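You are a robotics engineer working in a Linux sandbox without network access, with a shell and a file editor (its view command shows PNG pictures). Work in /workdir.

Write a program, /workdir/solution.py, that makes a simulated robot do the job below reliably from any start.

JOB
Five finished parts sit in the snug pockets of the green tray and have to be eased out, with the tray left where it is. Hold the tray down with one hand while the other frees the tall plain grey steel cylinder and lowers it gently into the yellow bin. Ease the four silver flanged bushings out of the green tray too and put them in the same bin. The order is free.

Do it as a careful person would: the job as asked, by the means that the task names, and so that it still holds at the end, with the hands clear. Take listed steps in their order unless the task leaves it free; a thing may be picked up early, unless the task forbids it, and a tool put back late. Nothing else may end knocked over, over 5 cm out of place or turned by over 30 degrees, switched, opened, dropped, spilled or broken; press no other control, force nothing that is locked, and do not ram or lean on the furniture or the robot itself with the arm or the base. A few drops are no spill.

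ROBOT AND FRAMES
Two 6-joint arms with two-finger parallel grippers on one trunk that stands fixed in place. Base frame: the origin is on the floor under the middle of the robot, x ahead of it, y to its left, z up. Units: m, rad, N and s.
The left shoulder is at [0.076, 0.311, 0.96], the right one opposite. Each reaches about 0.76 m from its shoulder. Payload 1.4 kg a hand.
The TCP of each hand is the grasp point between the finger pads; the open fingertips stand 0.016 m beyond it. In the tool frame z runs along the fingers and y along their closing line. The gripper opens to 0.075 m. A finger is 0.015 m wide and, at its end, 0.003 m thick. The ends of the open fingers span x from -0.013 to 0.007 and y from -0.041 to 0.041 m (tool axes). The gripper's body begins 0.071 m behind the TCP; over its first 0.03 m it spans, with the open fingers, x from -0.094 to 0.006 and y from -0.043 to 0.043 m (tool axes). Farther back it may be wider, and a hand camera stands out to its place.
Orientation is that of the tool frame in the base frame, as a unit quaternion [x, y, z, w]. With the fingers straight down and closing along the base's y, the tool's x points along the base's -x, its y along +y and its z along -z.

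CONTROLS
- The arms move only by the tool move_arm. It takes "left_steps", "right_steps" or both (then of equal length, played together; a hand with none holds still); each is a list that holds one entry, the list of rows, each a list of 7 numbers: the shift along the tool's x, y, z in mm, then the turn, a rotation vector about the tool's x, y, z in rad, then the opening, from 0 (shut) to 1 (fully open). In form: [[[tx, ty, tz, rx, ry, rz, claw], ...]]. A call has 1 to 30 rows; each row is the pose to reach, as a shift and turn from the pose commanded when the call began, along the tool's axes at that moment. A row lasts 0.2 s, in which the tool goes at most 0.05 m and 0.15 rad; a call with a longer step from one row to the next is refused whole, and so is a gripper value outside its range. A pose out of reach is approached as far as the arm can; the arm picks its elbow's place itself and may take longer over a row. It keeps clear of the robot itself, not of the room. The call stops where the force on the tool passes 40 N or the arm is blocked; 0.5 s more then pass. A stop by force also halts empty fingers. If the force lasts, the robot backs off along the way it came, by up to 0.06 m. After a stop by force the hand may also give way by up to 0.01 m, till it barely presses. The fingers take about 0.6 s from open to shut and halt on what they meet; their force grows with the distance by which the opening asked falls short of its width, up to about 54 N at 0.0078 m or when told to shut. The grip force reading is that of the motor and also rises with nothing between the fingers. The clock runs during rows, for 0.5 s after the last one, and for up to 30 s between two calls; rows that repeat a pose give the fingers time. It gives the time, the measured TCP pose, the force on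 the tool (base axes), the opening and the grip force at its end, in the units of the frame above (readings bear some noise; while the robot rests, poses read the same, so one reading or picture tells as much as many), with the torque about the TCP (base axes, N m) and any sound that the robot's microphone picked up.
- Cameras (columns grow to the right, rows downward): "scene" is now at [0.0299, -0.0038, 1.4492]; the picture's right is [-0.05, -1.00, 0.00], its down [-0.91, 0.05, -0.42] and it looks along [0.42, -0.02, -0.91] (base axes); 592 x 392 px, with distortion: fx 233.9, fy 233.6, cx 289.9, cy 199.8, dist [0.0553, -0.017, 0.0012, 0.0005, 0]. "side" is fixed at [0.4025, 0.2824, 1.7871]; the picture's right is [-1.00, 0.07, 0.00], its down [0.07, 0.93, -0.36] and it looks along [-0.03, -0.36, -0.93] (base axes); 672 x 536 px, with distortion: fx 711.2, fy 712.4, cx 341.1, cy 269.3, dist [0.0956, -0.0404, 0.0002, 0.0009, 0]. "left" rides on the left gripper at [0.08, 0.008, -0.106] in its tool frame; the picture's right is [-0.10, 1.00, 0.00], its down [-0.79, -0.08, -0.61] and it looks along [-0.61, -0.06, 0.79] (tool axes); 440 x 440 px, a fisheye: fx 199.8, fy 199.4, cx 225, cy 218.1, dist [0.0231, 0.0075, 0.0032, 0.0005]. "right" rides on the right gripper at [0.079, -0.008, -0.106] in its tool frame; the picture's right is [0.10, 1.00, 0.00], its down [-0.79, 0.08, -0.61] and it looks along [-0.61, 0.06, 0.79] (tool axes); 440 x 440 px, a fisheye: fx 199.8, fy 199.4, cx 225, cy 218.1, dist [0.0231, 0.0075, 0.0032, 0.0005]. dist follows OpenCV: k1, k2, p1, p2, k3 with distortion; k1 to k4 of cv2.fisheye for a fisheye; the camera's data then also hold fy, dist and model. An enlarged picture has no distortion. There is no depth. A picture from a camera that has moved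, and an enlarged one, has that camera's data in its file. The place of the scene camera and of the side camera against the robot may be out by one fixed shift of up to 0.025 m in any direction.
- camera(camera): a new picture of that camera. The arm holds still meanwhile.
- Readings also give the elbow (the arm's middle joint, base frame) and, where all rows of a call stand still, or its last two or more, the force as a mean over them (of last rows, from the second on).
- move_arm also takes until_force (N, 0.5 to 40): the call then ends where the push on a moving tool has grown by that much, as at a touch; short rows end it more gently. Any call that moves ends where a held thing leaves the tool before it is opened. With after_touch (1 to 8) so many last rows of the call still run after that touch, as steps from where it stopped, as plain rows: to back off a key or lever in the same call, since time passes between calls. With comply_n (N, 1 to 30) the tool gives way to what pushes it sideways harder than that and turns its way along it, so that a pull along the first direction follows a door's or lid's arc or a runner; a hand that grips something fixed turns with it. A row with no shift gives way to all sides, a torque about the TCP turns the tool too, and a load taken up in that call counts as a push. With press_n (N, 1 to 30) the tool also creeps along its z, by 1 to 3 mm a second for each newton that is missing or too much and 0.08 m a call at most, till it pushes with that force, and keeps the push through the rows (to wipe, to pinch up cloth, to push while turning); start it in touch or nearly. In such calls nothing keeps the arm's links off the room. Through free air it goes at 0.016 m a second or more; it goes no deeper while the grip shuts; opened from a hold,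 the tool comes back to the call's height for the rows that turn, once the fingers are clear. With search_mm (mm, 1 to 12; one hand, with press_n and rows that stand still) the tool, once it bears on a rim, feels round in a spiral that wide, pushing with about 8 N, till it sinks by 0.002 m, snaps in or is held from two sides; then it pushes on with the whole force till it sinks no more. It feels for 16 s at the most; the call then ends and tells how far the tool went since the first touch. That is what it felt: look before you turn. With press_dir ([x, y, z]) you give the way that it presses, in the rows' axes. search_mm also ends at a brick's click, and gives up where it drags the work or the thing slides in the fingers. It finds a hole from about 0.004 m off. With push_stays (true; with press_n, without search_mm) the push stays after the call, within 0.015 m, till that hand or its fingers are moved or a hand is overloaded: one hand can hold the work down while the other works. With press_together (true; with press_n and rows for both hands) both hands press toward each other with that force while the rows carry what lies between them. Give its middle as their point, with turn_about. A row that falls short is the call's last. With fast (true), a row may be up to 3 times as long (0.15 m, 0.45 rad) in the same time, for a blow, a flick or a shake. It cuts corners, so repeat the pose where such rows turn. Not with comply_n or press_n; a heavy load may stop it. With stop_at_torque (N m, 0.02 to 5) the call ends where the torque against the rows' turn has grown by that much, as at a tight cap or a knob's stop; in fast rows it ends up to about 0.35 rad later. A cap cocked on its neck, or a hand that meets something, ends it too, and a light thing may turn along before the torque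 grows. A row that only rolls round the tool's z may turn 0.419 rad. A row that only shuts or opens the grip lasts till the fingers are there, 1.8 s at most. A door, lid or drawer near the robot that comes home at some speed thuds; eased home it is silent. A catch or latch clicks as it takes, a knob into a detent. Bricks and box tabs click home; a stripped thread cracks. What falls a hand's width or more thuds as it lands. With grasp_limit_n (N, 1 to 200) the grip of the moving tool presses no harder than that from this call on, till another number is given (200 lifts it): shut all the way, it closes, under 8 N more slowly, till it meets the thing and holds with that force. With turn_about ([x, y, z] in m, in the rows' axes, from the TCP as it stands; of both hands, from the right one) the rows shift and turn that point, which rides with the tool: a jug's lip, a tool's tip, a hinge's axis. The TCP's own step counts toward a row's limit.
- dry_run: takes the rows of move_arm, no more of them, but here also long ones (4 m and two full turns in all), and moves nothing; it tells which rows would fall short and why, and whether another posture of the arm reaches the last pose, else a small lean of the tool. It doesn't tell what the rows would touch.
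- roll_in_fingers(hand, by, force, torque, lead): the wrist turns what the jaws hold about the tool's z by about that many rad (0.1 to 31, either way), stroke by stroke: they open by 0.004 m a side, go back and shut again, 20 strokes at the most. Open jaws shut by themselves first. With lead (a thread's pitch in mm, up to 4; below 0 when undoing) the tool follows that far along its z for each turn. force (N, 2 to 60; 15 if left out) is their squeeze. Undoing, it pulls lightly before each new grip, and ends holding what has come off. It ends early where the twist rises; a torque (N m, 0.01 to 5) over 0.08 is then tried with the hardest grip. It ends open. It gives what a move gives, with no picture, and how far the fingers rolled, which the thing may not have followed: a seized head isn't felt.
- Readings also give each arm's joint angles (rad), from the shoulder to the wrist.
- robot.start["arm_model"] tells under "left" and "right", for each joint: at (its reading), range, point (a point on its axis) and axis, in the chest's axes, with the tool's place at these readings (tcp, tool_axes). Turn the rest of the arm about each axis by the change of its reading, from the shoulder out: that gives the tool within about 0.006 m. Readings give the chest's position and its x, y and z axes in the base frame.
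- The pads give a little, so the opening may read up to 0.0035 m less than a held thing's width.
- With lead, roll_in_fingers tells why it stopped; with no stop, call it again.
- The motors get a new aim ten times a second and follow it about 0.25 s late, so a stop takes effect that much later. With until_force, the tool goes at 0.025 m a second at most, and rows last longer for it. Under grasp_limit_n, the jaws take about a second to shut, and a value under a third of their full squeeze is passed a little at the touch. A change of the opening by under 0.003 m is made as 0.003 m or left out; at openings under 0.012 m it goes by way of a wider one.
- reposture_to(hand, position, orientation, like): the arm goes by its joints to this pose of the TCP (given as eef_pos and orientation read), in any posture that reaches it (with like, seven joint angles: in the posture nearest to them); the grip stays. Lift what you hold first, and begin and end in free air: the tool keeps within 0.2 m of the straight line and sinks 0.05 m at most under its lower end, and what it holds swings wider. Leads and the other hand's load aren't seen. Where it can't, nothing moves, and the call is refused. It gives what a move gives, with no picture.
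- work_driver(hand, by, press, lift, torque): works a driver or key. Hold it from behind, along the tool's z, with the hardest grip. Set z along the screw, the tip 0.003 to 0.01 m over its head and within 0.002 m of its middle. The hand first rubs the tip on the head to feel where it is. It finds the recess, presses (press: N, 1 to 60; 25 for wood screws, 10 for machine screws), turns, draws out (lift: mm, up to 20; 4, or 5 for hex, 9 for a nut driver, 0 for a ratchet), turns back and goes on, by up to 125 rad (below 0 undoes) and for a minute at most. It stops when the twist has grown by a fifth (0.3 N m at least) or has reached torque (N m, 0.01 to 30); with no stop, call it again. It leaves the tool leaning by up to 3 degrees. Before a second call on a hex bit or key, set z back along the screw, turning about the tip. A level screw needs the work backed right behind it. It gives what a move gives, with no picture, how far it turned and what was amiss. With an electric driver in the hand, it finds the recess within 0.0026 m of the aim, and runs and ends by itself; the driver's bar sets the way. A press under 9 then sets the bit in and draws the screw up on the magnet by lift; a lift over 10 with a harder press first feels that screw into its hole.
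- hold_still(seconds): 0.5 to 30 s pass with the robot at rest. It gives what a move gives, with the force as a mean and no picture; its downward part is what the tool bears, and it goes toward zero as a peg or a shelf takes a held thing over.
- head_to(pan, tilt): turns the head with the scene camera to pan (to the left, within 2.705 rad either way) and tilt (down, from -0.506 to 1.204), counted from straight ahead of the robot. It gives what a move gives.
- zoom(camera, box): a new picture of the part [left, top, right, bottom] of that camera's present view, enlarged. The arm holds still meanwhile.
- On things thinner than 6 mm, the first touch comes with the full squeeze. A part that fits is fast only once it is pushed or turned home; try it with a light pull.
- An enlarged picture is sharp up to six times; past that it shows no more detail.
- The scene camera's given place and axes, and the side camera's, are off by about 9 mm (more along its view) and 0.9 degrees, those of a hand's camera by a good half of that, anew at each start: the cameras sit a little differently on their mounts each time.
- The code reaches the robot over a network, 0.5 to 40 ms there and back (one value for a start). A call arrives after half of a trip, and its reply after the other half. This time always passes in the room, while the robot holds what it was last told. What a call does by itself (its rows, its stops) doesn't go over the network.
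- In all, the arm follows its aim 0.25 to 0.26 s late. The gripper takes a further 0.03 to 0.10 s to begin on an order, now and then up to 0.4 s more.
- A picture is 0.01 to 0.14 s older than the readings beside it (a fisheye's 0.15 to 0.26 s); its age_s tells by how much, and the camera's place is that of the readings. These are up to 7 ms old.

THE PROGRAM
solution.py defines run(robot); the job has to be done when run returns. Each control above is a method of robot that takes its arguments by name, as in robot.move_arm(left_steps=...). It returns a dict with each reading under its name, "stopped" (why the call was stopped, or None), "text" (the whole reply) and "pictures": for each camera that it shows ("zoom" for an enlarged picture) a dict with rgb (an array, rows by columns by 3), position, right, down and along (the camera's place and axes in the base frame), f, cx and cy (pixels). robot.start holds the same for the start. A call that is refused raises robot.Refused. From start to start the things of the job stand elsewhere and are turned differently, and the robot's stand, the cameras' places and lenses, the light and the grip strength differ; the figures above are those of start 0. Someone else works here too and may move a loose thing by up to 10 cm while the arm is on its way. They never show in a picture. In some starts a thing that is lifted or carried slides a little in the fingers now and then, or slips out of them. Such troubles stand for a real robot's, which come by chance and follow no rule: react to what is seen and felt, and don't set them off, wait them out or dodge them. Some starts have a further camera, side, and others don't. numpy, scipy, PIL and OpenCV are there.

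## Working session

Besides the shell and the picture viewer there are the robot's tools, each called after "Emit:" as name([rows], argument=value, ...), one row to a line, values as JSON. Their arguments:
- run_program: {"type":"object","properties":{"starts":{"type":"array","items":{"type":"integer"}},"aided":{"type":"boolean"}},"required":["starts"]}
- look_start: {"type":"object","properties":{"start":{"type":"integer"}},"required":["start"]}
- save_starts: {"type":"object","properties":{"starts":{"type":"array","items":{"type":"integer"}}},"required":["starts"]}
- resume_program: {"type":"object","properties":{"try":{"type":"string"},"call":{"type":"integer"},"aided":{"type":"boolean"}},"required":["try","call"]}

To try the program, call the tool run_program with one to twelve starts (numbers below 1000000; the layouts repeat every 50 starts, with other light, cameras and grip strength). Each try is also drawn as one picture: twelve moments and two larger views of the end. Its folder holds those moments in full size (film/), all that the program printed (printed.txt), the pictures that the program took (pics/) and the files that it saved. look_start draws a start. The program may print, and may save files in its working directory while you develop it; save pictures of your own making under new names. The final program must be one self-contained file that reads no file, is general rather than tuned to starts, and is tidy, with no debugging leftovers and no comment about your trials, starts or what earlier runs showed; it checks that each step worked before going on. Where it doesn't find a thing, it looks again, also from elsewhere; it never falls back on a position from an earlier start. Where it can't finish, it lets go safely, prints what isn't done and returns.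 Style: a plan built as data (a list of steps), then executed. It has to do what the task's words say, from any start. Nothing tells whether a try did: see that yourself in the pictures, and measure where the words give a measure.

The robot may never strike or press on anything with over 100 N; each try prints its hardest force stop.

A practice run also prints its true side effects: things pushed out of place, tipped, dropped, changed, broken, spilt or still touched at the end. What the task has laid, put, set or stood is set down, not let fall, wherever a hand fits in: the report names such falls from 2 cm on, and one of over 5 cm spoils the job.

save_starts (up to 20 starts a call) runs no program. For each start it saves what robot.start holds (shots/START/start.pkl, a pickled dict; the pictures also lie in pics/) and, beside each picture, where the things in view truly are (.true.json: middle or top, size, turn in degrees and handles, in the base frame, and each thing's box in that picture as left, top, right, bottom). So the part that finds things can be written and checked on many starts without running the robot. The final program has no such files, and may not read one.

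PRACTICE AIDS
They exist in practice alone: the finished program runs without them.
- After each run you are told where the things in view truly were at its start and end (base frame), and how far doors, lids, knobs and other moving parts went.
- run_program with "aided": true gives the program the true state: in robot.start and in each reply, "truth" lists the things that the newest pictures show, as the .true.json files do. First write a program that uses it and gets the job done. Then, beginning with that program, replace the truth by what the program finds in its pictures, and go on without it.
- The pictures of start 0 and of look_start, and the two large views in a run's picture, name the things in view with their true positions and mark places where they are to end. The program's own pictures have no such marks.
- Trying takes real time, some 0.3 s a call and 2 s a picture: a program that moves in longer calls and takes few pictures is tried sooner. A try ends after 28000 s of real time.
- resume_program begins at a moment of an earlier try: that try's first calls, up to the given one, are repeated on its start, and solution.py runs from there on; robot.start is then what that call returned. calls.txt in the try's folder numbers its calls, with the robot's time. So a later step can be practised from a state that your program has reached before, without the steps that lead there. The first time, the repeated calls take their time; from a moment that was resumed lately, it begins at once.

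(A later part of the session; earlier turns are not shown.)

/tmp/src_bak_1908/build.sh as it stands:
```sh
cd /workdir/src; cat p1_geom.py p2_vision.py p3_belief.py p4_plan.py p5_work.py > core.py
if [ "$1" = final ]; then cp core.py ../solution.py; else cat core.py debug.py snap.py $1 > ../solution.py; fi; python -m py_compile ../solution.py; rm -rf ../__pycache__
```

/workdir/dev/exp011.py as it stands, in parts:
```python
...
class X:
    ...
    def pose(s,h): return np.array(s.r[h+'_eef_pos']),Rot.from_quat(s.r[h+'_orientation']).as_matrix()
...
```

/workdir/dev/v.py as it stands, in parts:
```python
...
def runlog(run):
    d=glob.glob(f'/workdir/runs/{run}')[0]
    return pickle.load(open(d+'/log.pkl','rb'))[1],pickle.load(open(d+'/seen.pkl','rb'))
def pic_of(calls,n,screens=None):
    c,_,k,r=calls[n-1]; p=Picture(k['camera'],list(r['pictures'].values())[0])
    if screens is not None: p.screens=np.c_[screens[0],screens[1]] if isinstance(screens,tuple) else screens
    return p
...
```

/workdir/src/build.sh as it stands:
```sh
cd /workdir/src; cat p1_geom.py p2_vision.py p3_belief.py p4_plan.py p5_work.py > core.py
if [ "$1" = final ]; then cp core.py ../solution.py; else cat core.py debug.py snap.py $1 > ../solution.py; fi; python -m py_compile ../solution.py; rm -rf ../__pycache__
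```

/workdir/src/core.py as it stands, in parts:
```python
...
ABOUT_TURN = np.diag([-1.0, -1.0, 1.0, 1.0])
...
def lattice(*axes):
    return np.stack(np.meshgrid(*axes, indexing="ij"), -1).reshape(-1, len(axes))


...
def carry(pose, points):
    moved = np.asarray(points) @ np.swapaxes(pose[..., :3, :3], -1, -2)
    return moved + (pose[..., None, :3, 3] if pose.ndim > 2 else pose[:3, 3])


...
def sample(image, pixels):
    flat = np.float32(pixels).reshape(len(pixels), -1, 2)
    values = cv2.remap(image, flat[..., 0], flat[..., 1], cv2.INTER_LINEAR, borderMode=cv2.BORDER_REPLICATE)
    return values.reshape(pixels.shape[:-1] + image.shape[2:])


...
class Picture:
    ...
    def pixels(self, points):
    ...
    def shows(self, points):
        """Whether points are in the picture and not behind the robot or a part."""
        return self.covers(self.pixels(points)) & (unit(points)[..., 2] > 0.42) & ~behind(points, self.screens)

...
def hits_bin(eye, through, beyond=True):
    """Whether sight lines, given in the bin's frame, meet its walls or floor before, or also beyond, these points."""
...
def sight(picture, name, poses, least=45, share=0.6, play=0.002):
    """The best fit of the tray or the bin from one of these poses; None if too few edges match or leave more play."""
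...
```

Emit:
run_program(starts=[387,389,390,392,393,395,396,397,398,399,401,402])

```text
start 387: the program ran to its end; ended at 456 s after 231 calls; force stops 0; side effects: none; picture: runs/053_start387/film.png
truly, at the start (base frame, m): pocket tray middle [0.52, 0.024, 0.723], turned -90.0 degrees; steel blank middle [0.495, -0.052, 0.749], turned -90.0 degrees; parts bin middle [0.45, -0.417, 0.777], turned 24.0 degrees; flanged bushing middle [0.495, 0.049, 0.732], turned -90.0 degrees; flanged bushing middle [0.545, 0.049, 0.732], turned -90.0 degrees; flanged bushing middle [0.545, -0.001, 0.732], turned -90.0 degrees; flanged bushing middle [0.545, 0.1, 0.732], turned -90.0 degrees
truly, at the end (base frame, m): pocket tray middle [0.519, 0.025, 0.723], turned -90.0 degrees; steel blank middle [0.417, -0.349, 0.749], turned -85.0 degrees; parts bin middle [0.45, -0.417, 0.777], turned 24.0 degrees; flanged bushing middle [0.52, -0.477, 0.732], turned 138.0 degrees; flanged bushing middle [0.487, -0.447, 0.732], turned 137.0 degrees; flanged bushing middle [0.439, -0.429, 0.732], turned -107.0 degrees; flanged bushing middle [0.47, -0.505, 0.732], turned 166.0 degrees
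truly, parts that move: bench scale tare button slides from 0 (shut) to 2 (open) mm: -0 at the start, -0 to -0 on the way, -0 at the end; gauge lifting lever turns from 0 (shut) to 60 (open) degrees: 0 at the start, 0 to 0 on the way, 0 at the end; gauge power button slides from 0 (shut) to 3 (open) mm: -0 at the start, -0 to -0 on the way, -0 at the end; gauge plunger slides from 0 (shut) to 21 (open) mm: -0 at the start, -0 to -0 on the way, -0 at the end; oil can plunger slides from 0 (shut) to 15 (open) mm: -0 at the start, -0 to -0 on the way, -0 at the end
All five parts are in the bin.

start 389: the program ran to its end; ended at 516 s after 248 calls; force stops 0; side effects: none; picture: runs/053_start389/film.png
truly, at the start (base frame, m): pocket tray middle [0.47, 0.122, 0.723], turned -90.0 degrees; steel blank middle [0.445, 0.046, 0.749], turned -90.0 degrees; parts bin middle [0.387, -0.216, 0.777], turned 176.0 degrees; flanged bushing middle [0.445, 0.147, 0.732], turned -90.0 degrees; flanged bushing middle [0.495, 0.147, 0.732], turned -90.0 degrees; flanged bushing middle [0.495, 0.097, 0.732], turned -90.0 degrees; flanged bushing middle [0.495, 0.198, 0.732], turned -90.0 degrees; bench scale tare button middle [0.589, -0.365, 0.734], slid to -0.0 (shut 0.0, open 0.002); bench scale middle [0.675, -0.31, 0.724], turned -90.0 degrees; gauge lifting lever middle [0.835, -0.343, 0.9], turned to 0.0 degrees (shut 0.0, open 60.0)
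truly, at the end (base frame, m): pocket tray middle [0.468, 0.121, 0.723], turned -90.0 degrees; steel blank middle [0.402, -0.365, 0.749], turned 66.0 degrees; parts bin middle [0.408, -0.287, 0.777], turned 176.0 degrees; flanged bushing middle [0.408, -0.305, 0.732], turned 87.0 degrees; flanged bushing middle [0.43, -0.254, 0.732], turned -90.0 degrees; flanged bushing middle [0.376, -0.251, 0.732], turned -125.0 degrees; flanged bushing middle [0.413, -0.2, 0.732], turned -41.0 degrees
truly, parts that move: bench scale tare button slides from 0 (shut) to 2 (open) mm: -0 at the start, -0 to -0 on the way, -0 at the end; gauge lifting lever turns from 0 (shut) to 60 (open) degrees: 0 at the start, 0 to 0 on the way, 0 at the end; gauge power button slides from 0 (shut) to 3 (open) mm: -0 at the start, -0 to -0 on the way, -0 at the end; gauge plunger slides from 0 (shut) to 21 (open) mm: -0 at the start, -0 to -0 on the way, -0 at the end
All five parts are in the bin.

start 390: the program ran to its end; ended at 524 s after 251 calls; force stops 0; side effects: none; picture: runs/053_start390/film.png
truly, at the start (base frame, m): pocket tray middle [0.47, 0.194, 0.723], turned -90.0 degrees; steel blank middle [0.445, 0.118, 0.749], turned -90.0 degrees; parts bin middle [0.398, -0.132, 0.777], turned 175.0 degrees; flanged bushing middle [0.445, 0.219, 0.732], turned -90.0 degrees; flanged bushing middle [0.495, 0.219, 0.732], turned -90.0 degrees; flanged bushing middle [0.495, 0.169, 0.732], turned -90.0 degrees; flanged bushing middle [0.495, 0.27, 0.732], turned -90.0 degrees; bench scale tare button middle [0.589, -0.365, 0.734], slid to -0.0 (shut 0.0, open 0.002); bench scale middle [0.675, -0.31, 0.724], turned -90.0 degrees; gauge lifting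 lever middle [0.835, -0.343, 0.9], turned to 0.0 degrees (shut 0.0, open 60.0)
truly, at the end (base frame, m): pocket tray middle [0.47, 0.194, 0.723], turned -90.0 degrees; steel blank middle [0.394, -0.176, 0.749], turned -83.0 degrees; parts bin middle [0.398, -0.132, 0.777], turned 175.0 degrees; flanged bushing middle [0.365, -0.078, 0.732], turned -124.0 degrees; flanged bushing middle [0.421, -0.101, 0.732], turned 174.0 degrees; flanged bushing middle [0.408, -0.048, 0.732], turned -68.0 degrees; flanged bushing middle [0.384, -0.13, 0.732], turned -136.0 degrees
truly, parts that move: bench scale tare button slides from 0 (shut) to 2 (open) mm: -0 at the start, -0 to -0 on the way, -0 at the end; gauge lifting lever turns from 0 (shut) to 60 (open) degrees: 0 at the start, 0 to 0 on the way, 0 at the end; gauge power button slides from 0 (shut) to 3 (open) mm: -0 at the start, -0 to -0 on the way, -0 at the end; gauge plunger slides from 0 (shut) to 21 (open) mm: -0 at the start, -0 to -0 on the way, -0 at the end
All five parts are in the bin.

start 392: the program ran to its end; ended at 621 s after 307 calls; force stops 0; side effects: none; picture: runs/053_start392/film.png
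truly, at the start (base frame, m): pocket tray middle [0.57, -0.023, 0.723], turned -90.0 degrees; steel blank middle [0.545, -0.099, 0.749], turned -90.0 degrees; parts bin middle [0.482, -0.378, 0.777], turned 167.0 degrees; flanged bushing middle [0.545, 0.002, 0.732], turned -90.0 degrees; flanged bushing middle [0.595, 0.002, 0.732], turned -90.0 degrees; flanged bushing middle [0.595, -0.048, 0.732], turned -90.0 degrees; flanged bushing middle [0.595, 0.053, 0.732], turned -90.0 degrees
truly, at the end (base frame, m): pocket tray middle [0.57, -0.023, 0.723], turned -90.0 degrees; steel blank middle [0.462, -0.453, 0.749], turned -114.0 degrees; parts bin middle [0.482, -0.378, 0.777], turned 167.0 degrees; flanged bushing middle [0.463, -0.386, 0.732], turned -143.0 degrees; flanged bushing middle [0.519, -0.298, 0.732], turned -64.0 degrees; flanged bushing middle [0.479, -0.324, 0.732], turned -138.0 degrees; flanged bushing middle [0.509, -0.365, 0.732], turned 136.0 degrees
truly, parts that move: bench scale tare button slides from 0 (shut) to 2 (open) mm: -0 at the start, -0 to -0 on the way, -0 at the end; gauge lifting lever turns from 0 (shut) to 60 (open) degrees: 0 at the start, 0 to 0 on the way, 0 at the end; gauge power button slides from 0 (shut) to 3 (open) mm: -0 at the start, -0 to -0 on the way, -0 at the end; gauge plunger slides from 0 (shut) to 21 (open) mm: -0 at the start, -0 to -0 on the way, -0 at the end
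put part 1 of 5 into the bin: the steel cylinder slipped out of the right hand
put part 1 of 5 into the bin: the steel cylinder slipped out of the right hand
All five parts are in the bin.

start 393: the program ran to its end; ended at 430 s after 228 calls; force stops 0; side effects: none; picture: runs/053_start393/film.png
truly, at the start (base frame, m): pocket tray middle [0.57, 0.076, 0.723], turned -90.0 degrees; steel blank middle [0.545, 0.0, 0.749], turned -90.0 degrees; parts bin middle [0.501, -0.289, 0.777], turned -179.0 degrees; flanged bushing middle [0.545, 0.101, 0.732], turned -90.0 degrees; flanged bushing middle [0.595, 0.101, 0.732], turned -90.0 degrees; flanged bushing middle [0.595, 0.051, 0.732], turned -90.0 degrees; flanged bushing middle [0.595, 0.152, 0.732], turned -90.0 degrees
truly, at the end (base frame, m): pocket tray middle [0.568, 0.075, 0.723], turned -90.0 degrees; steel blank middle [0.507, -0.318, 0.749], turned -162.0 degrees; parts bin middle [0.501, -0.289, 0.777], turned -179.0 degrees; flanged bushing middle [0.502, -0.204, 0.732], turned -39.0 degrees; flanged bushing middle [0.542, -0.237, 0.732], turned 175.0 degrees; flanged bushing middle [0.471, -0.238, 0.732], turned -134.0 degrees; flanged bushing middle [0.504, -0.271, 0.732], turned 156.0 degrees
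truly, parts that move: bench scale tare button slides from 0 (shut) to 2 (open) mm: -0 at the start, -0 to -0 on the way, -0 at the end; gauge lifting lever turns from 0 (shut) to 60 (open) degrees: 0 at the start, 0 to 0 on the way, 0 at the end; gauge power button slides from 0 (shut) to 3 (open) mm: -0 at the start, -0 to -0 on the way, -0 at the end; gauge plunger slides from 0 (shut) to 21 (open) mm: -0 at the start, -0 to -0 on the way, -0 at the end
All five parts are in the bin.

start 395: the program ran to its end; ended at 577 s after 269 calls; force stops 0; side effects: none; picture: runs/053_start395/film.png
truly, at the start (base frame, m): pocket tray middle [0.47, 0.169, 0.723], turned -90.0 degrees; steel blank middle [0.445, 0.093, 0.749], turned -90.0 degrees; parts bin middle [0.386, -0.245, 0.777], turned -168.0 degrees; flanged bushing middle [0.445, 0.194, 0.732], turned -90.0 degrees; flanged bushing middle [0.495, 0.194, 0.732], turned -90.0 degrees; flanged bushing middle [0.495, 0.144, 0.732], turned -90.0 degrees; flanged bushing middle [0.495, 0.245, 0.732], turned -90.0 degrees; bench scale tare button middle [0.589, -0.315, 0.734], slid to -0.0 (shut 0.0, open 0.002); bench scale middle [0.675, -0.26, 0.724], turned -90.0 degrees; gauge lifting lever middle [0.835, -0.293, 0.9], turned to 0.0 degrees (shut 0.0, open 60.0)
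truly, at the end (base frame, m): pocket tray middle [0.468, 0.169, 0.723], turned -90.0 degrees; steel blank middle [0.375, -0.275, 0.749], turned -114.0 degrees; parts bin middle [0.386, -0.245, 0.777], turned -168.0 degrees; flanged bushing middle [0.415, -0.192, 0.732], turned -91.0 degrees; flanged bushing middle [0.406, -0.239, 0.732], turned -84.0 degrees; flanged bushing middle [0.369, -0.16, 0.732], turned -34.0 degrees; flanged bushing middle [0.359, -0.212, 0.732], turned -130.0 degrees
truly, parts that move: bench scale tare button slides from 0 (shut) to 2 (open) mm: -0 at the start, -0 to -0 on the way, -0 at the end; gauge lifting lever turns from 0 (shut) to 60 (open) degrees: 0 at the start, 0 to 0 on the way, 0 at the end; gauge power button slides from 0 (shut) to 3 (open) mm: -0 at the start, -0 to -0 on the way, -0 at the end; gauge plunger slides from 0 (shut) to 21 (open) mm: -0 at the start, -0 to -0 on the way, -0 at the end
find the tray, the bin and the parts: the bin has been moved
All five parts are in the bin.

start 396: the program ran to its end; ended at 621 s after 321 calls; force stops 0; side effects: none; picture: runs/053_start396/film.png
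truly, at the start (base frame, m): pocket tray middle [0.57, 0.053, 0.723], turned -90.0 degrees; steel blank middle [0.545, -0.023, 0.749], turned -90.0 degrees; parts bin middle [0.482, -0.289, 0.777], turned -158.0 degrees; flanged bushing middle [0.545, 0.078, 0.732], turned -90.0 degrees; flanged bushing middle [0.595, 0.078, 0.732], turned -90.0 degrees; flanged bushing middle [0.595, 0.028, 0.732], turned -90.0 degrees; flanged bushing middle [0.595, 0.129, 0.732], turned -90.0 degrees
truly, at the end (base frame, m): pocket tray middle [0.568, 0.054, 0.723], turned -90.0 degrees; steel blank middle [0.535, -0.39, 0.749], turned 132.0 degrees; parts bin middle [0.511, -0.334, 0.777], turned -158.0 degrees; flanged bushing middle [0.485, -0.312, 0.732], turned 113.0 degrees; flanged bushing middle [0.533, -0.323, 0.732], turned 167.0 degrees; flanged bushing middle [0.481, -0.261, 0.732], turned 150.0 degrees; flanged bushing middle [0.479, -0.358, 0.732], turned -152.0 degrees
truly, parts that move: bench scale tare button slides from 0 (shut) to 2 (open) mm: -0 at the start, -0 to -0 on the way, -0 at the end; gauge lifting lever turns from 0 (shut) to 60 (open) degrees: 0 at the start, 0 to 0 on the way, 0 at the end; gauge power button slides from 0 (shut) to 3 (open) mm: -0 at the start, -0 to -0 on the way, -0 at the end; gauge plunger slides from 0 (shut) to 21 (open) mm: -0 at the start, -0 to -0 on the way, -0 at the end
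put part 1 of 5 into the bin: the bin has been moved
put part 4 of 5 into the bin: the bin is not where it was
All five parts are in the bin.

start 397: the program ran to its end; ended at 457 s after 235 calls; force stops 0; side effects: none; picture: runs/053_start397/film.png
truly, at the start (base frame, m): pocket tray middle [0.52, -0.01, 0.723], turned -90.0 degrees; steel blank middle [0.495, -0.086, 0.749], turned -90.0 degrees; parts bin middle [0.472, -0.324, 0.777], turned -16.0 degrees; flanged bushing middle [0.495, 0.015, 0.732], turned -90.0 degrees; flanged bushing middle [0.545, 0.015, 0.732], turned -90.0 degrees; flanged bushing middle [0.545, -0.035, 0.732], turned -90.0 degrees; flanged bushing middle [0.545, 0.066, 0.732], turned -90.0 degrees
truly, at the end (base frame, m): pocket tray middle [0.519, -0.009, 0.723], turned -90.0 degrees; steel blank middle [0.428, -0.346, 0.749], turned -62.0 degrees; parts bin middle [0.472, -0.324, 0.777], turned -16.0 degrees; flanged bushing middle [0.515, -0.256, 0.732], turned -112.0 degrees; flanged bushing middle [0.474, -0.39, 0.732], turned -112.0 degrees; flanged bushing middle [0.449, -0.272, 0.732], turned -144.0 degrees; flanged bushing middle [0.497, -0.316, 0.732], turned -77.0 degrees
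truly, parts that move: bench scale tare button slides from 0 (shut) to 2 (open) mm: -0 at the start, -0 to -0 on the way, -0 at the end; gauge lifting lever turns from 0 (shut) to 60 (open) degrees: 0 at the start, 0 to 0 on the way, 0 at the end; gauge power button slides from 0 (shut) to 3 (open) mm: -0 at the start, -0 to -0 on the way, -0 at the end; gauge plunger slides from 0 (shut) to 21 (open) mm: -0 at the start, -0 to -0 on the way, -0 at the end
All five parts are in the bin.

start 398: the program ran to its end; ended at 524 s after 269 calls; force stops 0; side effects: none; picture: runs/053_start398/film.png
truly, at the start (base frame, m): pocket tray middle [0.52, 0.123, 0.723], turned -90.0 degrees; steel blank middle [0.495, 0.047, 0.749], turned -90.0 degrees; parts bin middle [0.492, -0.312, 0.777], turned -12.0 degrees; flanged bushing middle [0.495, 0.148, 0.732], turned -90.0 degrees; flanged bushing middle [0.545, 0.148, 0.732], turned -90.0 degrees; flanged bushing middle [0.545, 0.098, 0.732], turned -90.0 degrees; flanged bushing middle [0.545, 0.199, 0.732], turned -90.0 degrees
truly, at the end (base frame, m): pocket tray middle [0.519, 0.123, 0.723], turned -90.0 degrees; steel blank middle [0.508, -0.236, 0.749], turned -100.0 degrees; parts bin middle [0.492, -0.312, 0.777], turned -12.0 degrees; flanged bushing middle [0.498, -0.298, 0.732], turned -98.0 degrees; flanged bushing middle [0.477, -0.394, 0.732], turned 101.0 degrees; flanged bushing middle [0.469, -0.341, 0.732], turned -75.0 degrees; flanged bushing middle [0.526, -0.353, 0.732], turned -62.0 degrees
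truly, parts that move: bench scale tare button slides from 0 (shut) to 2 (open) mm: -0 at the start, -0 to -0 on the way, -0 at the end; gauge lifting lever turns from 0 (shut) to 60 (open) degrees: 0 at the start, 0 to 0 on the way, 0 at the end; gauge power button slides from 0 (shut) to 3 (open) mm: -0 at the start, -0 to -0 on the way, -0 at the end; gauge plunger slides from 0 (shut) to 21 (open) mm: -0 at the start, -0 to -0 on the way, -0 at the end
All five parts are in the bin.

start 399: the program ran to its end; ended at 502 s after 258 calls; force stops 0; side effects: none; picture: runs/053_start399/film.png
truly, at the start (base frame, m): pocket tray middle [0.57, 0.13, 0.723], turned -90.0 degrees; steel blank middle [0.545, 0.054, 0.749], turned -90.0 degrees; parts bin middle [0.508, -0.296, 0.777], turned -91.0 degrees; flanged bushing middle [0.545, 0.155, 0.732], turned -90.0 degrees; flanged bushing middle [0.595, 0.155, 0.732], turned -90.0 degrees; flanged bushing middle [0.595, 0.105, 0.732], turned -90.0 degrees; flanged bushing middle [0.595, 0.206, 0.732], turned -90.0 degrees
truly, at the end (base frame, m): pocket tray middle [0.569, 0.131, 0.723], turned -90.0 degrees; steel blank middle [0.559, -0.298, 0.749], turned -128.0 degrees; parts bin middle [0.508, -0.296, 0.777], turned -91.0 degrees; flanged bushing middle [0.495, -0.335, 0.732], turned -152.0 degrees; flanged bushing middle [0.514, -0.279, 0.732], turned -128.0 degrees; flanged bushing middle [0.465, -0.258, 0.732], turned -122.0 degrees; flanged bushing middle [0.429, -0.296, 0.732], turned -115.0 degrees
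truly, parts that move: bench scale tare button slides from 0 (shut) to 2 (open) mm: -0 at the start, -0 to -0 on the way, -0 at the end; gauge lifting lever turns from 0 (shut) to 60 (open) degrees: 0 at the start, 0 to 0 on the way, 0 at the end; gauge power button slides from 0 (shut) to 3 (open) mm: -0 at the start, -0 to -0 on the way, -0 at the end; gauge plunger slides from 0 (shut) to 21 (open) mm: -0 at the start, -0 to -0 on the way, -0 at the end
All five parts are in the bin.

start 401: the program ran to its end; ended at 449 s after 214 calls; force stops 0; side effects: none; picture: runs/053_start401/film.png
truly, at the start (base frame, m): pocket tray middle [0.427, 0.08, 0.723], turned -90.0 degrees; steel blank middle [0.402, 0.004, 0.749], turned -90.0 degrees; parts bin middle [0.396, -0.267, 0.777], turned 73.0 degrees; flanged bushing middle [0.402, 0.105, 0.732], turned -90.0 degrees; flanged bushing middle [0.452, 0.105, 0.732], turned -90.0 degrees; flanged bushing middle [0.452, 0.055, 0.732], turned -90.0 degrees; flanged bushing middle [0.452, 0.156, 0.732], turned -90.0 degrees; bench scale tare button middle [0.589, -0.365, 0.734], slid to -0.0 (shut 0.0, open 0.002); bench scale middle [0.675, -0.31, 0.724], turned -90.0 degrees; marker pen middle [0.707, -0.06, 0.724], turned -82.0 degrees; gauge lifting lever middle [0.835, -0.343, 0.9], turned to 0.0 degrees (shut 0.0, open 60.0); hex key middle [0.767, -0.08, 0.717], turned -102.0 degrees
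truly, at the end (base frame, m): pocket tray middle [0.426, 0.082, 0.723], turned -90.0 degrees; steel blank middle [0.375, -0.3, 0.749], turned 17.0 degrees; parts bin middle [0.396, -0.267, 0.777], turned 73.0 degrees; flanged bushing middle [0.428, -0.277, 0.732], turned -145.0 degrees; flanged bushing middle [0.327, -0.246, 0.732], turned -154.0 degrees; flanged bushing middle [0.493, -0.252, 0.732], turned 164.0 degrees; flanged bushing middle [0.474, -0.308, 0.732], turned -146.0 degrees
truly, parts that move: bench scale tare button slides from 0 (shut) to 2 (open) mm: -0 at the start, -0 to -0 on the way, -0 at the end; gauge lifting lever turns from 0 (shut) to 60 (open) degrees: 0 at the start, 0 to 0 on the way, 0 at the end; gauge plunger slides from 0 (shut) to 21 (open) mm: -0 at the start, -0 to -0 on the way, -0 at the end
All five parts are in the bin.

start 402: the program ran to its end; ended at 434 s after 217 calls; force stops 0; side effects: none; picture: runs/053_start402/film.png
truly, at the start (base frame, m): pocket tray middle [0.473, 0.08, 0.723], turned -90.0 degrees; steel blank middle [0.448, 0.004, 0.749], turned -90.0 degrees; parts bin middle [0.451, -0.27, 0.777], turned 32.0 degrees; flanged bushing middle [0.448, 0.105, 0.732], turned -90.0 degrees; flanged bushing middle [0.498, 0.105, 0.732], turned -90.0 degrees; flanged bushing middle [0.498, 0.055, 0.732], turned -90.0 degrees; flanged bushing middle [0.498, 0.156, 0.732], turned -90.0 degrees
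truly, at the end (base frame, m): pocket tray middle [0.472, 0.083, 0.723], turned -90.0 degrees; steel blank middle [0.409, -0.281, 0.749], turned -16.0 degrees; parts bin middle [0.451, -0.27, 0.777], turned 32.0 degrees; flanged bushing middle [0.421, -0.223, 0.732], turned 165.0 degrees; flanged bushing middle [0.473, -0.302, 0.732], turned 174.0 degrees; flanged bushing middle [0.532, -0.32, 0.732], turned 127.0 degrees; flanged bushing middle [0.479, -0.35, 0.732], turned 165.0 degrees
truly, parts that move: bench scale tare button slides from 0 (shut) to 2 (open) mm: -0 at the start, -0 to -0 on the way, -0 at the end; gauge lifting lever turns from 0 (shut) to 60 (open) degrees: 0 at the start, 0 to 0 on the way, 0 at the end; gauge power button slides from 0 (shut) to 3 (open) mm: -0 at the start, -0 to -0 on the way, -0 at the end; gauge plunger slides from 0 (shut) to 21 (open) mm: -0 at the start, -0 to -0 on the way, -0 at the end
All five parts are in the bin.
```

```bash
cd /workdir/src; bash build.sh
```

```text
(no output)
```

Emit:
run_program(starts=[395,396], aided=true)

```text
start 395: the program ran to its end; ended at 581 s after 270 calls; force stops 0; side effects: none; picture: runs/054_start395/film.png
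truly, at the start (base frame, m): pocket tray middle [0.47, 0.169, 0.723], turned -90.0 degrees; steel blank middle [0.445, 0.093, 0.749], turned -90.0 degrees; parts bin middle [0.386, -0.245, 0.777], turned -168.0 degrees; flanged bushing middle [0.445, 0.194, 0.732], turned -90.0 degrees; flanged bushing middle [0.495, 0.194, 0.732], turned -90.0 degrees; flanged bushing middle [0.495, 0.144, 0.732], turned -90.0 degrees; flanged bushing middle [0.495, 0.245, 0.732], turned -90.0 degrees; bench scale tare button middle [0.589, -0.315, 0.734], slid to -0.0 (shut 0.0, open 0.002); bench scale middle [0.675, -0.26, 0.724], turned -90.0 degrees; gauge lifting lever middle [0.835, -0.293, 0.9], turned to 0.0 degrees (shut 0.0, open 60.0)
truly, at the end (base frame, m): pocket tray middle [0.467, 0.168, 0.723], turned -90.0 degrees; steel blank middle [0.374, -0.275, 0.749], turned -114.0 degrees; parts bin middle [0.386, -0.245, 0.777], turned -168.0 degrees; flanged bushing middle [0.418, -0.194, 0.732], turned -91.0 degrees; flanged bushing middle [0.405, -0.239, 0.732], turned -85.0 degrees; flanged bushing middle [0.367, -0.162, 0.732], turned -34.0 degrees; flanged bushing middle [0.363, -0.216, 0.732], turned -130.0 degrees
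truly, parts that move: bench scale tare button slides from 0 (shut) to 2 (open) mm: -0 at the start, -0 to -0 on the way, -0 at the end; gauge lifting lever turns from 0 (shut) to 60 (open) degrees: 0 at the start, 0 to 0 on the way, 0 at the end; gauge power button slides from 0 (shut) to 3 (open) mm: -0 at the start, -0 to -0 on the way, -0 at the end; gauge plunger slides from 0 (shut) to 21 (open) mm: -0 at the start, -0 to -0 on the way, -0 at the end
find the tray, the bin and the parts: the bin has been moved
All five parts are in the bin.

start 396: the program ran to its end; ended at 602 s after 301 calls; force stops 0; side effects: none; picture: runs/054_start396/film.png
truly, at the start (base frame, m): pocket tray middle [0.57, 0.053, 0.723], turned -90.0 degrees; steel blank middle [0.545, -0.023, 0.749], turned -90.0 degrees; parts bin middle [0.482, -0.289, 0.777], turned -158.0 degrees; flanged bushing middle [0.545, 0.078, 0.732], turned -90.0 degrees; flanged bushing middle [0.595, 0.078, 0.732], turned -90.0 degrees; flanged bushing middle [0.595, 0.028, 0.732], turned -90.0 degrees; flanged bushing middle [0.595, 0.129, 0.732], turned -90.0 degrees
truly, at the end (base frame, m): pocket tray middle [0.568, 0.053, 0.723], turned -90.0 degrees; steel blank middle [0.513, -0.359, 0.749], turned 112.0 degrees; parts bin middle [0.482, -0.289, 0.777], turned -158.0 degrees; flanged bushing middle [0.468, -0.307, 0.732], turned -152.0 degrees; flanged bushing middle [0.5, -0.213, 0.732], turned -162.0 degrees; flanged bushing middle [0.448, -0.252, 0.732], turned 163.0 degrees; flanged bushing middle [0.497, -0.265, 0.732], turned 179.0 degrees
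truly, parts that move: bench scale tare button slides from 0 (shut) to 2 (open) mm: -0 at the start, -0 to -0 on the way, -0 at the end; gauge lifting lever turns from 0 (shut) to 60 (open) degrees: 0 at the start, 0 to 0 on the way, 0 at the end; gauge power button slides from 0 (shut) to 3 (open) mm: -0 at the start, -0 to -0 on the way, -0 at the end; gauge plunger slides from 0 (shut) to 21 (open) mm: -0 at the start, -0 to -0 on the way, -0 at the end
put part 3 of 5 into the bin: the flanged bushing slipped out of the right hand
All five parts are in the bin.
```

```bash
cd /workdir/runs; sed -n 1,42p 054_start395/dbg.txt | grep -v TRUTH | cut -c1-200; grep -n "head_to" 053_start396/calls.txt; grep -n "NOT SEEN" 054_start396/dbg.txt | head -30 | tr '\n' ';'; cat ../dev/pics.py
```

```text
 11    learn scene tray True 176 0.89 news [ 5.3 10.6 -6.2] left [1.4 1.3 0.4] thing [-9.4  4.3  0.5]
 12    learn scene bin True 142 0.97 news [0.6 2.  3.2] left [2.5 4.2 1.3] thing [-0.9 -1.8 -0.1]
 13  travel left t 15.4 err [0.1 1.2 0.5] gap 0.0751
 15    learn left tray True 112 0.57 news [-11.3   5.7  -6.4] left [0.4 3.1 1.3] thing [-16.6  -4.7  -0.2]
 16  travel left t 21.1 err [-0.3  1.3 -0.2] gap 0.0751
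 17    learn left bin True 118 0.99 news [-11.4  -5.7  -4.9] left [-0.8  0.2  0.5] thing [-11.5   1.4  -1.3]
 19  travel left t 30.0 err [-1.5  0.4 -1.5] gap 0.0751
 21  travel right t 37.7 err [-0.2 -0.4  0.4] gap 0.0751
 23    learn right tray True 71 0.66 news [ 11.2 -13.4  -6.7] left [ 0.3 -0.7 -0.7] thing [ 3.4  3.  -0.1]
 24  travel right t 42.6 err [-2.2  0.9 -1.5] gap 0.0751
 25    learn right bin True 113 0.95 news [-0.4 -2.3 -0.3] left [ 0.2 -1.   0. ] thing [ 0.2 -0.4  0.2]
 25    learn right bin True 133 0.74 news [-2.2 28.2 -4.9] left [-0.8 -0.5 -2.2] thing [ 13.9 -28.8   1.1]
 26  travel right t 46.9 err [-0.3  0.4 -0.2] gap 0.0751
 27    learn scene tray True 172 0.98 news [ 2.8  2.3 -0.4] left [ 2.6  1.9 -0.5] thing [-0.   0.1 -0. ]
 27    learn scene bin False 126 0.79 news [ -7.7 -40.3  -0.1] left [ -7.7 -40.3  -0.1] thing [0. 0. 0.]
 27    learn scene bin False 126 0.79 news [ -7.7 -40.3  -0.1] left [ -7.7 -40.3  -0.1] thing [0. 0. 0.]
 27    learn scene bin True 126 0.79 news [-2.2 -1.9 -0.1] left [-2.4 -2.1  0. ] thing [0.1 0.2 0. ]
 27 SETBACK the bin has been moved
 30    learn scene tray True 170 0.99 news [ 3.1 -1.2 -2.7] left [ 0.9 -0.2 -0.6] thing [1.  2.4 0.1]
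 31    learn scene bin True 142 0.97 news [1.1 1.5 3.1] left [2.9 4.1 1.2] thing [-0.7 -2.2 -0.1]
 32  travel left t 54.5 err [-1.5  1.8 -2.7] gap 0.0751
 33    learn left tray True 123 0.83 news [4.3 4.5 3.6] left [ 0.1 -0.1 -0. ] thing [-1.4  2.9 -0.7]
 34  travel left t 58.8 err [0.  0.6 1.1] gap 0.0751
 35    learn left bin True 123 0.98 news [ 0.2 -6.  -3.4] left [-0.2 -0.1  0. ] thing [-2.1 -2.4 -0.5]
 37  travel left t 67.6 err [ 0.2 -0.2 -1.3] gap 0.0751
 39  travel right t 75.5 err [-0.4 -2.2 -0.9] gap 0.0751
 40    NOT SEEN right tray
 41  travel right t 78.1 err [ 0.4  0.1 -5.3] gap 0.0751
 42    NOT SEEN right tray
 43  travel right t 81.1 err [ 0.6 -0.2 -0. ] gap 0.0751
 44    NOT SEEN right tray
 45  travel right t 85.2 err [-2.2 -0.9 -1.2] gap 0.0751
 46    learn right bin True 155 0.88 news [ 3.3 -7.  -0.4] left [ 0.1 -2.3 -0. ] thing [ 4.6 -1.2  0.3]
 47  travel right t 89.2 err [-0.4 -0.2 -1.6] gap 0.0751
 48    learn scene tray True 168 0.97 news [ 5.  -0.8 -3.4] left [ 4.8 -0.8 -3.4] thing [ 0.   0.2 -0. ]
9:9 8.5 s head_to
204:204 395.2 s head_to
57: 63    NOT SEEN right bin;60: 65    NOT SEEN right bin;import sys
from PIL import Image, ImageDraw
names=sys.argv[1:]; S=440
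W=Image.new('RGB',(4*S,S*((len(names)+3)//4)))
for i,n in enumerate(names):
    r,p=n.split(':'); im=Image.open(f'/workdir/runs/{r[:3]}_start{r[4:]}/pics/{p}.png').convert('RGB'); s=S/max(im.size); im=im.resize((int(im.width*s),int(im.height*s)))
    ImageDraw.Draw(im).text((4,4),n,fill=(255,0,255))
    W.paste(im,(i%4*S,i//4*S))
W.save('/workdir/view/a.png')
```

```bash
cd /workdir/dev; python v.py 054_start395 "call in (23,25,40,42,44,46,17)"; sed -n 192,205p ../runs/053_start396/calls.txt | tr '\n' ';'; ls ../runs/053_start396/pics | grep png | tr '\n' ' ' | cut -c1-2200
```

```text
192 366.8 s camera;193 367.9 s move_arm;194 370.2 s move_arm;195 370.2 s camera;196 371.4 s move_arm;197 376.4 s move_arm;198 379.6 s move_arm;199 382.7 s move_arm;200 384.1 s move_arm;201 385.4 s move_arm;202 389.1 s move_arm;203 394.2 s move_arm;204 395.2 s head_to;205 395.2 s camera;000_left.png 000_right.png 000_scene.png 000_side.png 002_zoom.png 004_zoom.png 007_zoom.png 009_zoom.png 011_scene.png 012_zoom.png 013_zoom.png 016_zoom.png 017_left.png 019_left.png 026_zoom.png 027_right.png 030_right.png 032_zoom.png 033_zoom.png 039_zoom.png 040_left.png 043_left.png 052_zoom.png 055_zoom.png 058_zoom.png 059_right.png 062_right.png 069_zoom.png 075_zoom.png 076_right.png 079_right.png 082_right.png 094_zoom.png 102_zoom.png 103_left.png 106_left.png 114_zoom.png 117_zoom.png 118_right.png 121_right.png 127_zoom.png 131_zoom.png 132_right.png 135_right.png 137_right.png 149_zoom.png 153_zoom.png 155_zoom.png 156_right.png 159_right.png 166_zoom.png 171_zoom.png 172_right.png 175_right.png 177_right.png 189_zoom.png 196_zoom.png 197_left.png 200_left.png 207_zoom.png 208_right.png 211_right.png 218_zoom.png 221_zoom.png 222_right.png 226_right.png 229_right.png 240_scene.png 241_zoom.png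 242_zoom.png 245_left.png 247_left.png 253_right.png 255_right.png 257_zoom.png 258_zoom.png 262_zoom.png 263_right.png 266_right.png 268_right.png 278_zoom.png 281_zoom.png 283_zoom.png 284_right.png 287_right.png 295_zoom.png 296_left.png 299_left.png 304_zoom.png 312_zoom.png 314_zoom.png 315_left.png 318_left.png 327_zoom.png 333_zoom.png 335_zoom.png 336_right.png 339_right.png 345_zoom.png 348_zoom.png 349_right.png 352_right.png 354_right.png 
```

View /workdir/view/a.png

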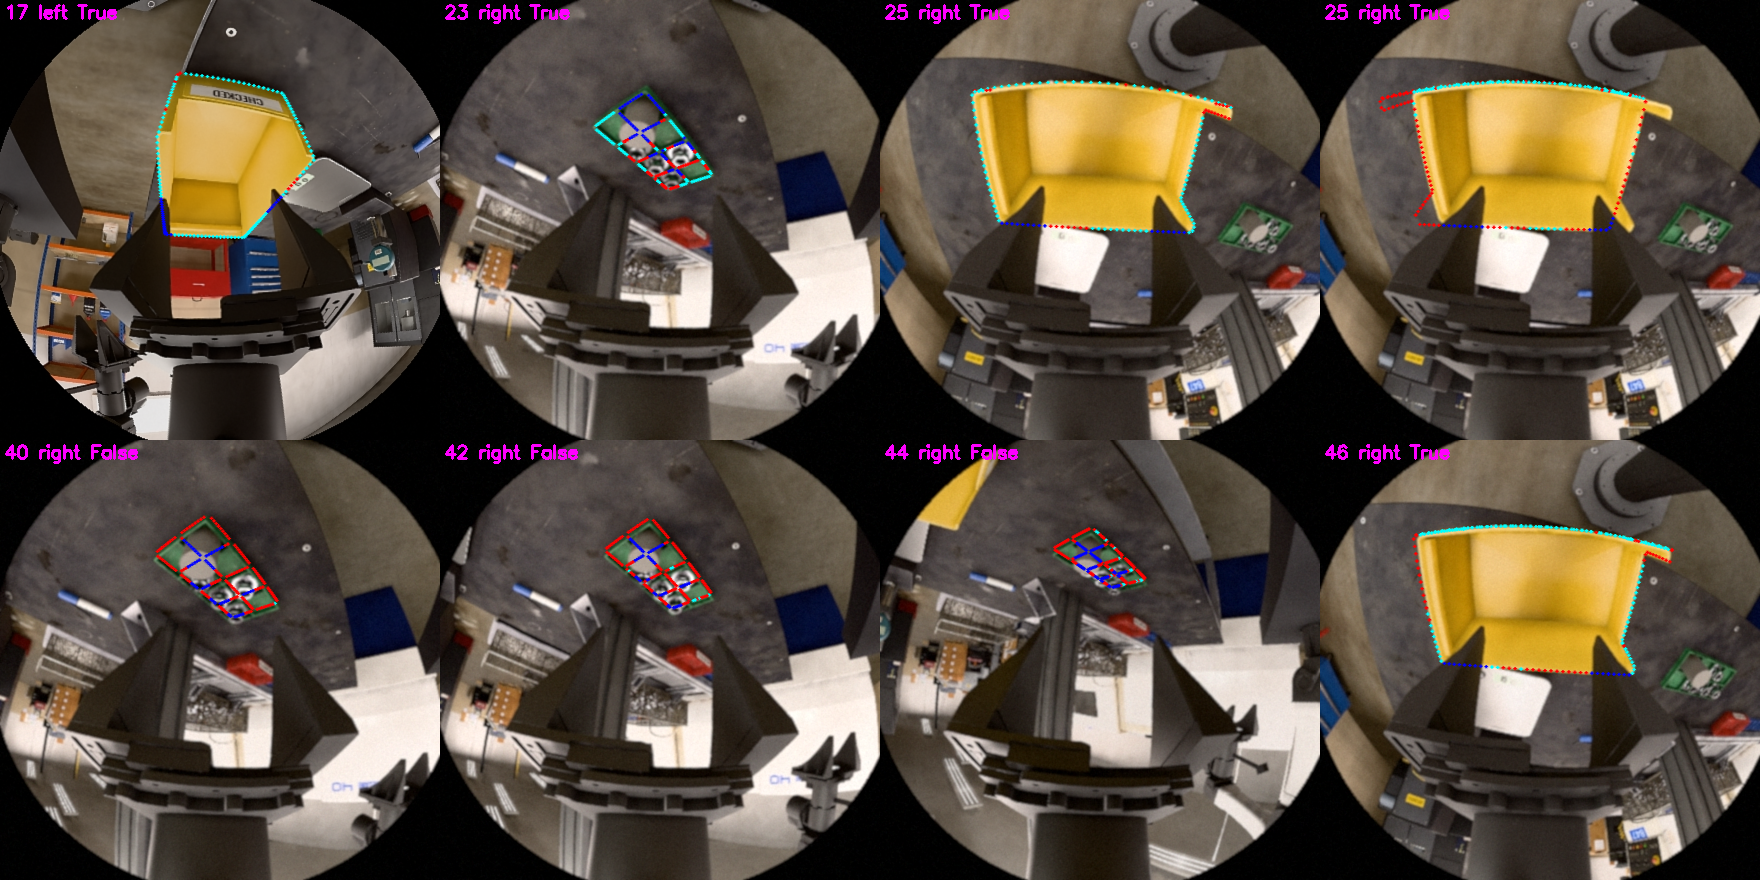

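```bash
cd /workdir/dev; cat > t51.py <<'EOF'
from v import *
G=lattice(*[np.arange(-0.3,0.3,0.003)]*2,[0.06])
def ev(p,pose):
    fits=[sight(p,'bin',[s],0,0,1e3) for s in (pose,pose@ABOUT_TURN)]
    P=carry(pose,G)
    a,b=[hits_bin(inv(f.pose)[:3,3],carry(inv(f.pose),P)) for f in fits]
    d=(a!=b); P=P[d]; a=a[d]
    if not len(P): return 0,0,fits
    sh=p.shows(P); y=sample(p.yellow,p.pixels(P))>0.5
    return ((y==a)&sh).sum()/max(sh.sum(),1), sh.sum(), fits
ds=sorted(glob.glob('/workdir/runs/0[2345]*/seen.pkl'))
ds=[d for d in ds if d.split('/')[-2]>='032']
for d in ds[int(sys.argv[1])::2]:
    run=d.split('/')[-2]
    calls,seen=runlog(run)
    out=[]
    for cam in ('scene','left','right'):
        for e in [e for e in seen if e['name']=='bin' and calls[e['call']-1][2]['camera']==cam][:1]:
            p=pic_of(calls,e['call'],e['screens'])
            s,n,f=ev(p,e['after'])
            out.append('%s %.2f %4d sh %.2f/%.2f'%(cam[0],s,n,f[0].share,f[1].share))
    print(run[:3],run[9:],' | '.join(out),flush=True)
EOF
export OMP_NUM_THREADS=1; (timeout 550 python t51.py 0 > /tmp/a0.txt 2>&1 &  timeout 550 python t51.py 1 > /tmp/a1.txt 2>&1; wait); cat /tmp/a0.txt /tmp/a1.txt | sort > /tmp/a.txt; wc -l /tmp/a.txt; echo scene; sort -k4,4n /tmp/a.txt | head -14; echo left; sort -k10,10n /tmp/a.txt | head -6; echo right; sort -k16,16n /tmp/a.txt | head -8; grep " 395" /tmp/a.txt; python pics.py 053_396:208_right 053_396:218_zoom 053_396:221_zoom 053_396:222_right 053_396:226_right 053_396:229_right 053_396:240_scene 053_396:242_zoom
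```

```text
112 /tmp/a.txt
scene
054 395 s 0.13  612 sh 0.79/0.99 | l 0.99 2836 sh 0.99/0.77 | r 0.96  567 sh 0.93/0.74
038 328 s 0.26  305 sh 0.78/0.77 | l 0.91 1846 sh 0.86/0.81 | r 0.98  722 sh 0.99/0.64
033 213 s 0.28  296 sh 0.78/0.74 | l 0.98 2164 sh 0.94/0.86 | r 0.93 1053 sh 0.94/0.71
033 228 s 0.40  346 sh 0.93/0.75 | l 0.91 1182 sh 0.99/0.77 | r 0.98  841 sh 1.00/0.63
036 300 s 0.43  302 sh 0.77/0.83 | l 0.94 2420 sh 0.91/0.83 | r 0.90 1291 sh 0.87/0.66
040 334 s 0.43  350 sh 0.95/0.79 | l 0.97 1072 sh 0.92/0.78 | r 0.97 2300 sh 0.94/0.82
040 350 s 0.43  298 sh 0.79/0.79 | l 0.95 2000 sh 0.95/0.89 | r 0.94 1192 sh 0.92/0.73
037 313 s 0.45  322 sh 0.97/0.83 | l 0.97 2987 sh 0.96/0.84 | r 0.94 1030 sh 0.91/0.67
039 334 s 0.45  422 sh 0.98/0.78 | l 0.97 1018 sh 0.93/0.78 | r 0.97 2281 sh 0.93/0.82
038 313 s 0.47  332 sh 0.97/0.83 | l 0.97 3009 sh 0.95/0.83 | r 0.94 1035 sh 0.92/0.68
035 239 s 0.51  408 sh 0.87/0.70 | l 1.00 1937 sh 1.00/0.77 | r 0.99  395 sh 0.99/0.70
045 364 s 0.51  504 sh 0.75/0.62 | l 0.99 2179 sh 0.99/0.81 | r 0.90 1528 sh 0.96/0.68
033 231 s 0.52  397 sh 0.80/0.80 | l 0.93 1771 sh 1.00/0.93 | r 0.94  966 sh 0.92/0.68
040 384 s 0.52  391 sh 0.92/0.77 | l 0.98 1028 sh 0.90/0.76 | r 0.97 2135 sh 0.98/0.89
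left
050 378 s 0.64  343 sh 0.74/0.77 | l 0.13 1030 sh 0.74/0.97 | r 0.02  751 sh 0.60/0.92
033 220 s 0.63  367 sh 0.93/0.75 | l 0.87 1727 sh 0.97/0.89 | r 0.95 1072 sh 0.94/0.69
038 316 s 0.99  945 sh 0.81/0.67 | l 0.87 1849 sh 0.98/0.91 | r 0.93 1847 sh 0.97/0.90
037 316 s 0.99  947 sh 0.79/0.65 | l 0.89 1836 sh 0.97/0.91 | r 0.92 1852 sh 0.98/0.91
040 344 s 0.87  354 sh 0.96/0.85 | l 0.89 1091 sh 0.96/0.81 | r 0.97 2131 sh 0.97/0.77
033 228 s 0.40  346 sh 0.93/0.75 | l 0.91 1182 sh 0.99/0.77 | r 0.98  841 sh 1.00/0.63
right
050 378 s 0.64  343 sh 0.74/0.77 | l 0.13 1030 sh 0.74/0.97 | r 0.02  751 sh 0.60/0.92
039 336 s 0.88  530 sh 0.97/0.79 | l 0.99 2688 sh 0.89/0.69 | r 0.77  661 sh 1.00/0.67
038 329 s 1.00  716 sh 0.91/0.79 | l 0.96 2507 sh 0.94/0.84 | r 0.86  465 sh 0.93/0.67
039 339 s 0.96  451 sh 0.99/0.81 | l 1.00 2090 sh 0.95/0.75 | r 0.86  389 sh 0.99/0.71
034 241 s 0.75  346 sh 0.85/0.72 | l 0.97 2888 sh 0.97/0.83 | r 0.89  487 sh 0.90/0.68
032 101 s 0.91  711 sh 0.88/0.77 | l 0.93 1417 sh 0.96/0.86 | r 0.90  683 sh 0.97/0.67
033 218 s 0.79  338 sh 0.90/0.83 | l 1.00 2639 sh 0.87/0.69 | r 0.90 1085 sh 0.99/0.74
036 300 s 0.43  302 sh 0.77/0.83 | l 0.94 2420 sh 0.91/0.83 | r 0.90 1291 sh 0.87/0.66
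035 239 s 0.51  408 sh 0.87/0.70 | l 1.00 1937 sh 1.00/0.77 | r 0.99  395 sh 0.99/0.70
054 395 s 0.13  612 sh 0.79/0.99 | l 0.99 2836 sh 0.99/0.77 | r 0.96  567 sh 0.93/0.74
```

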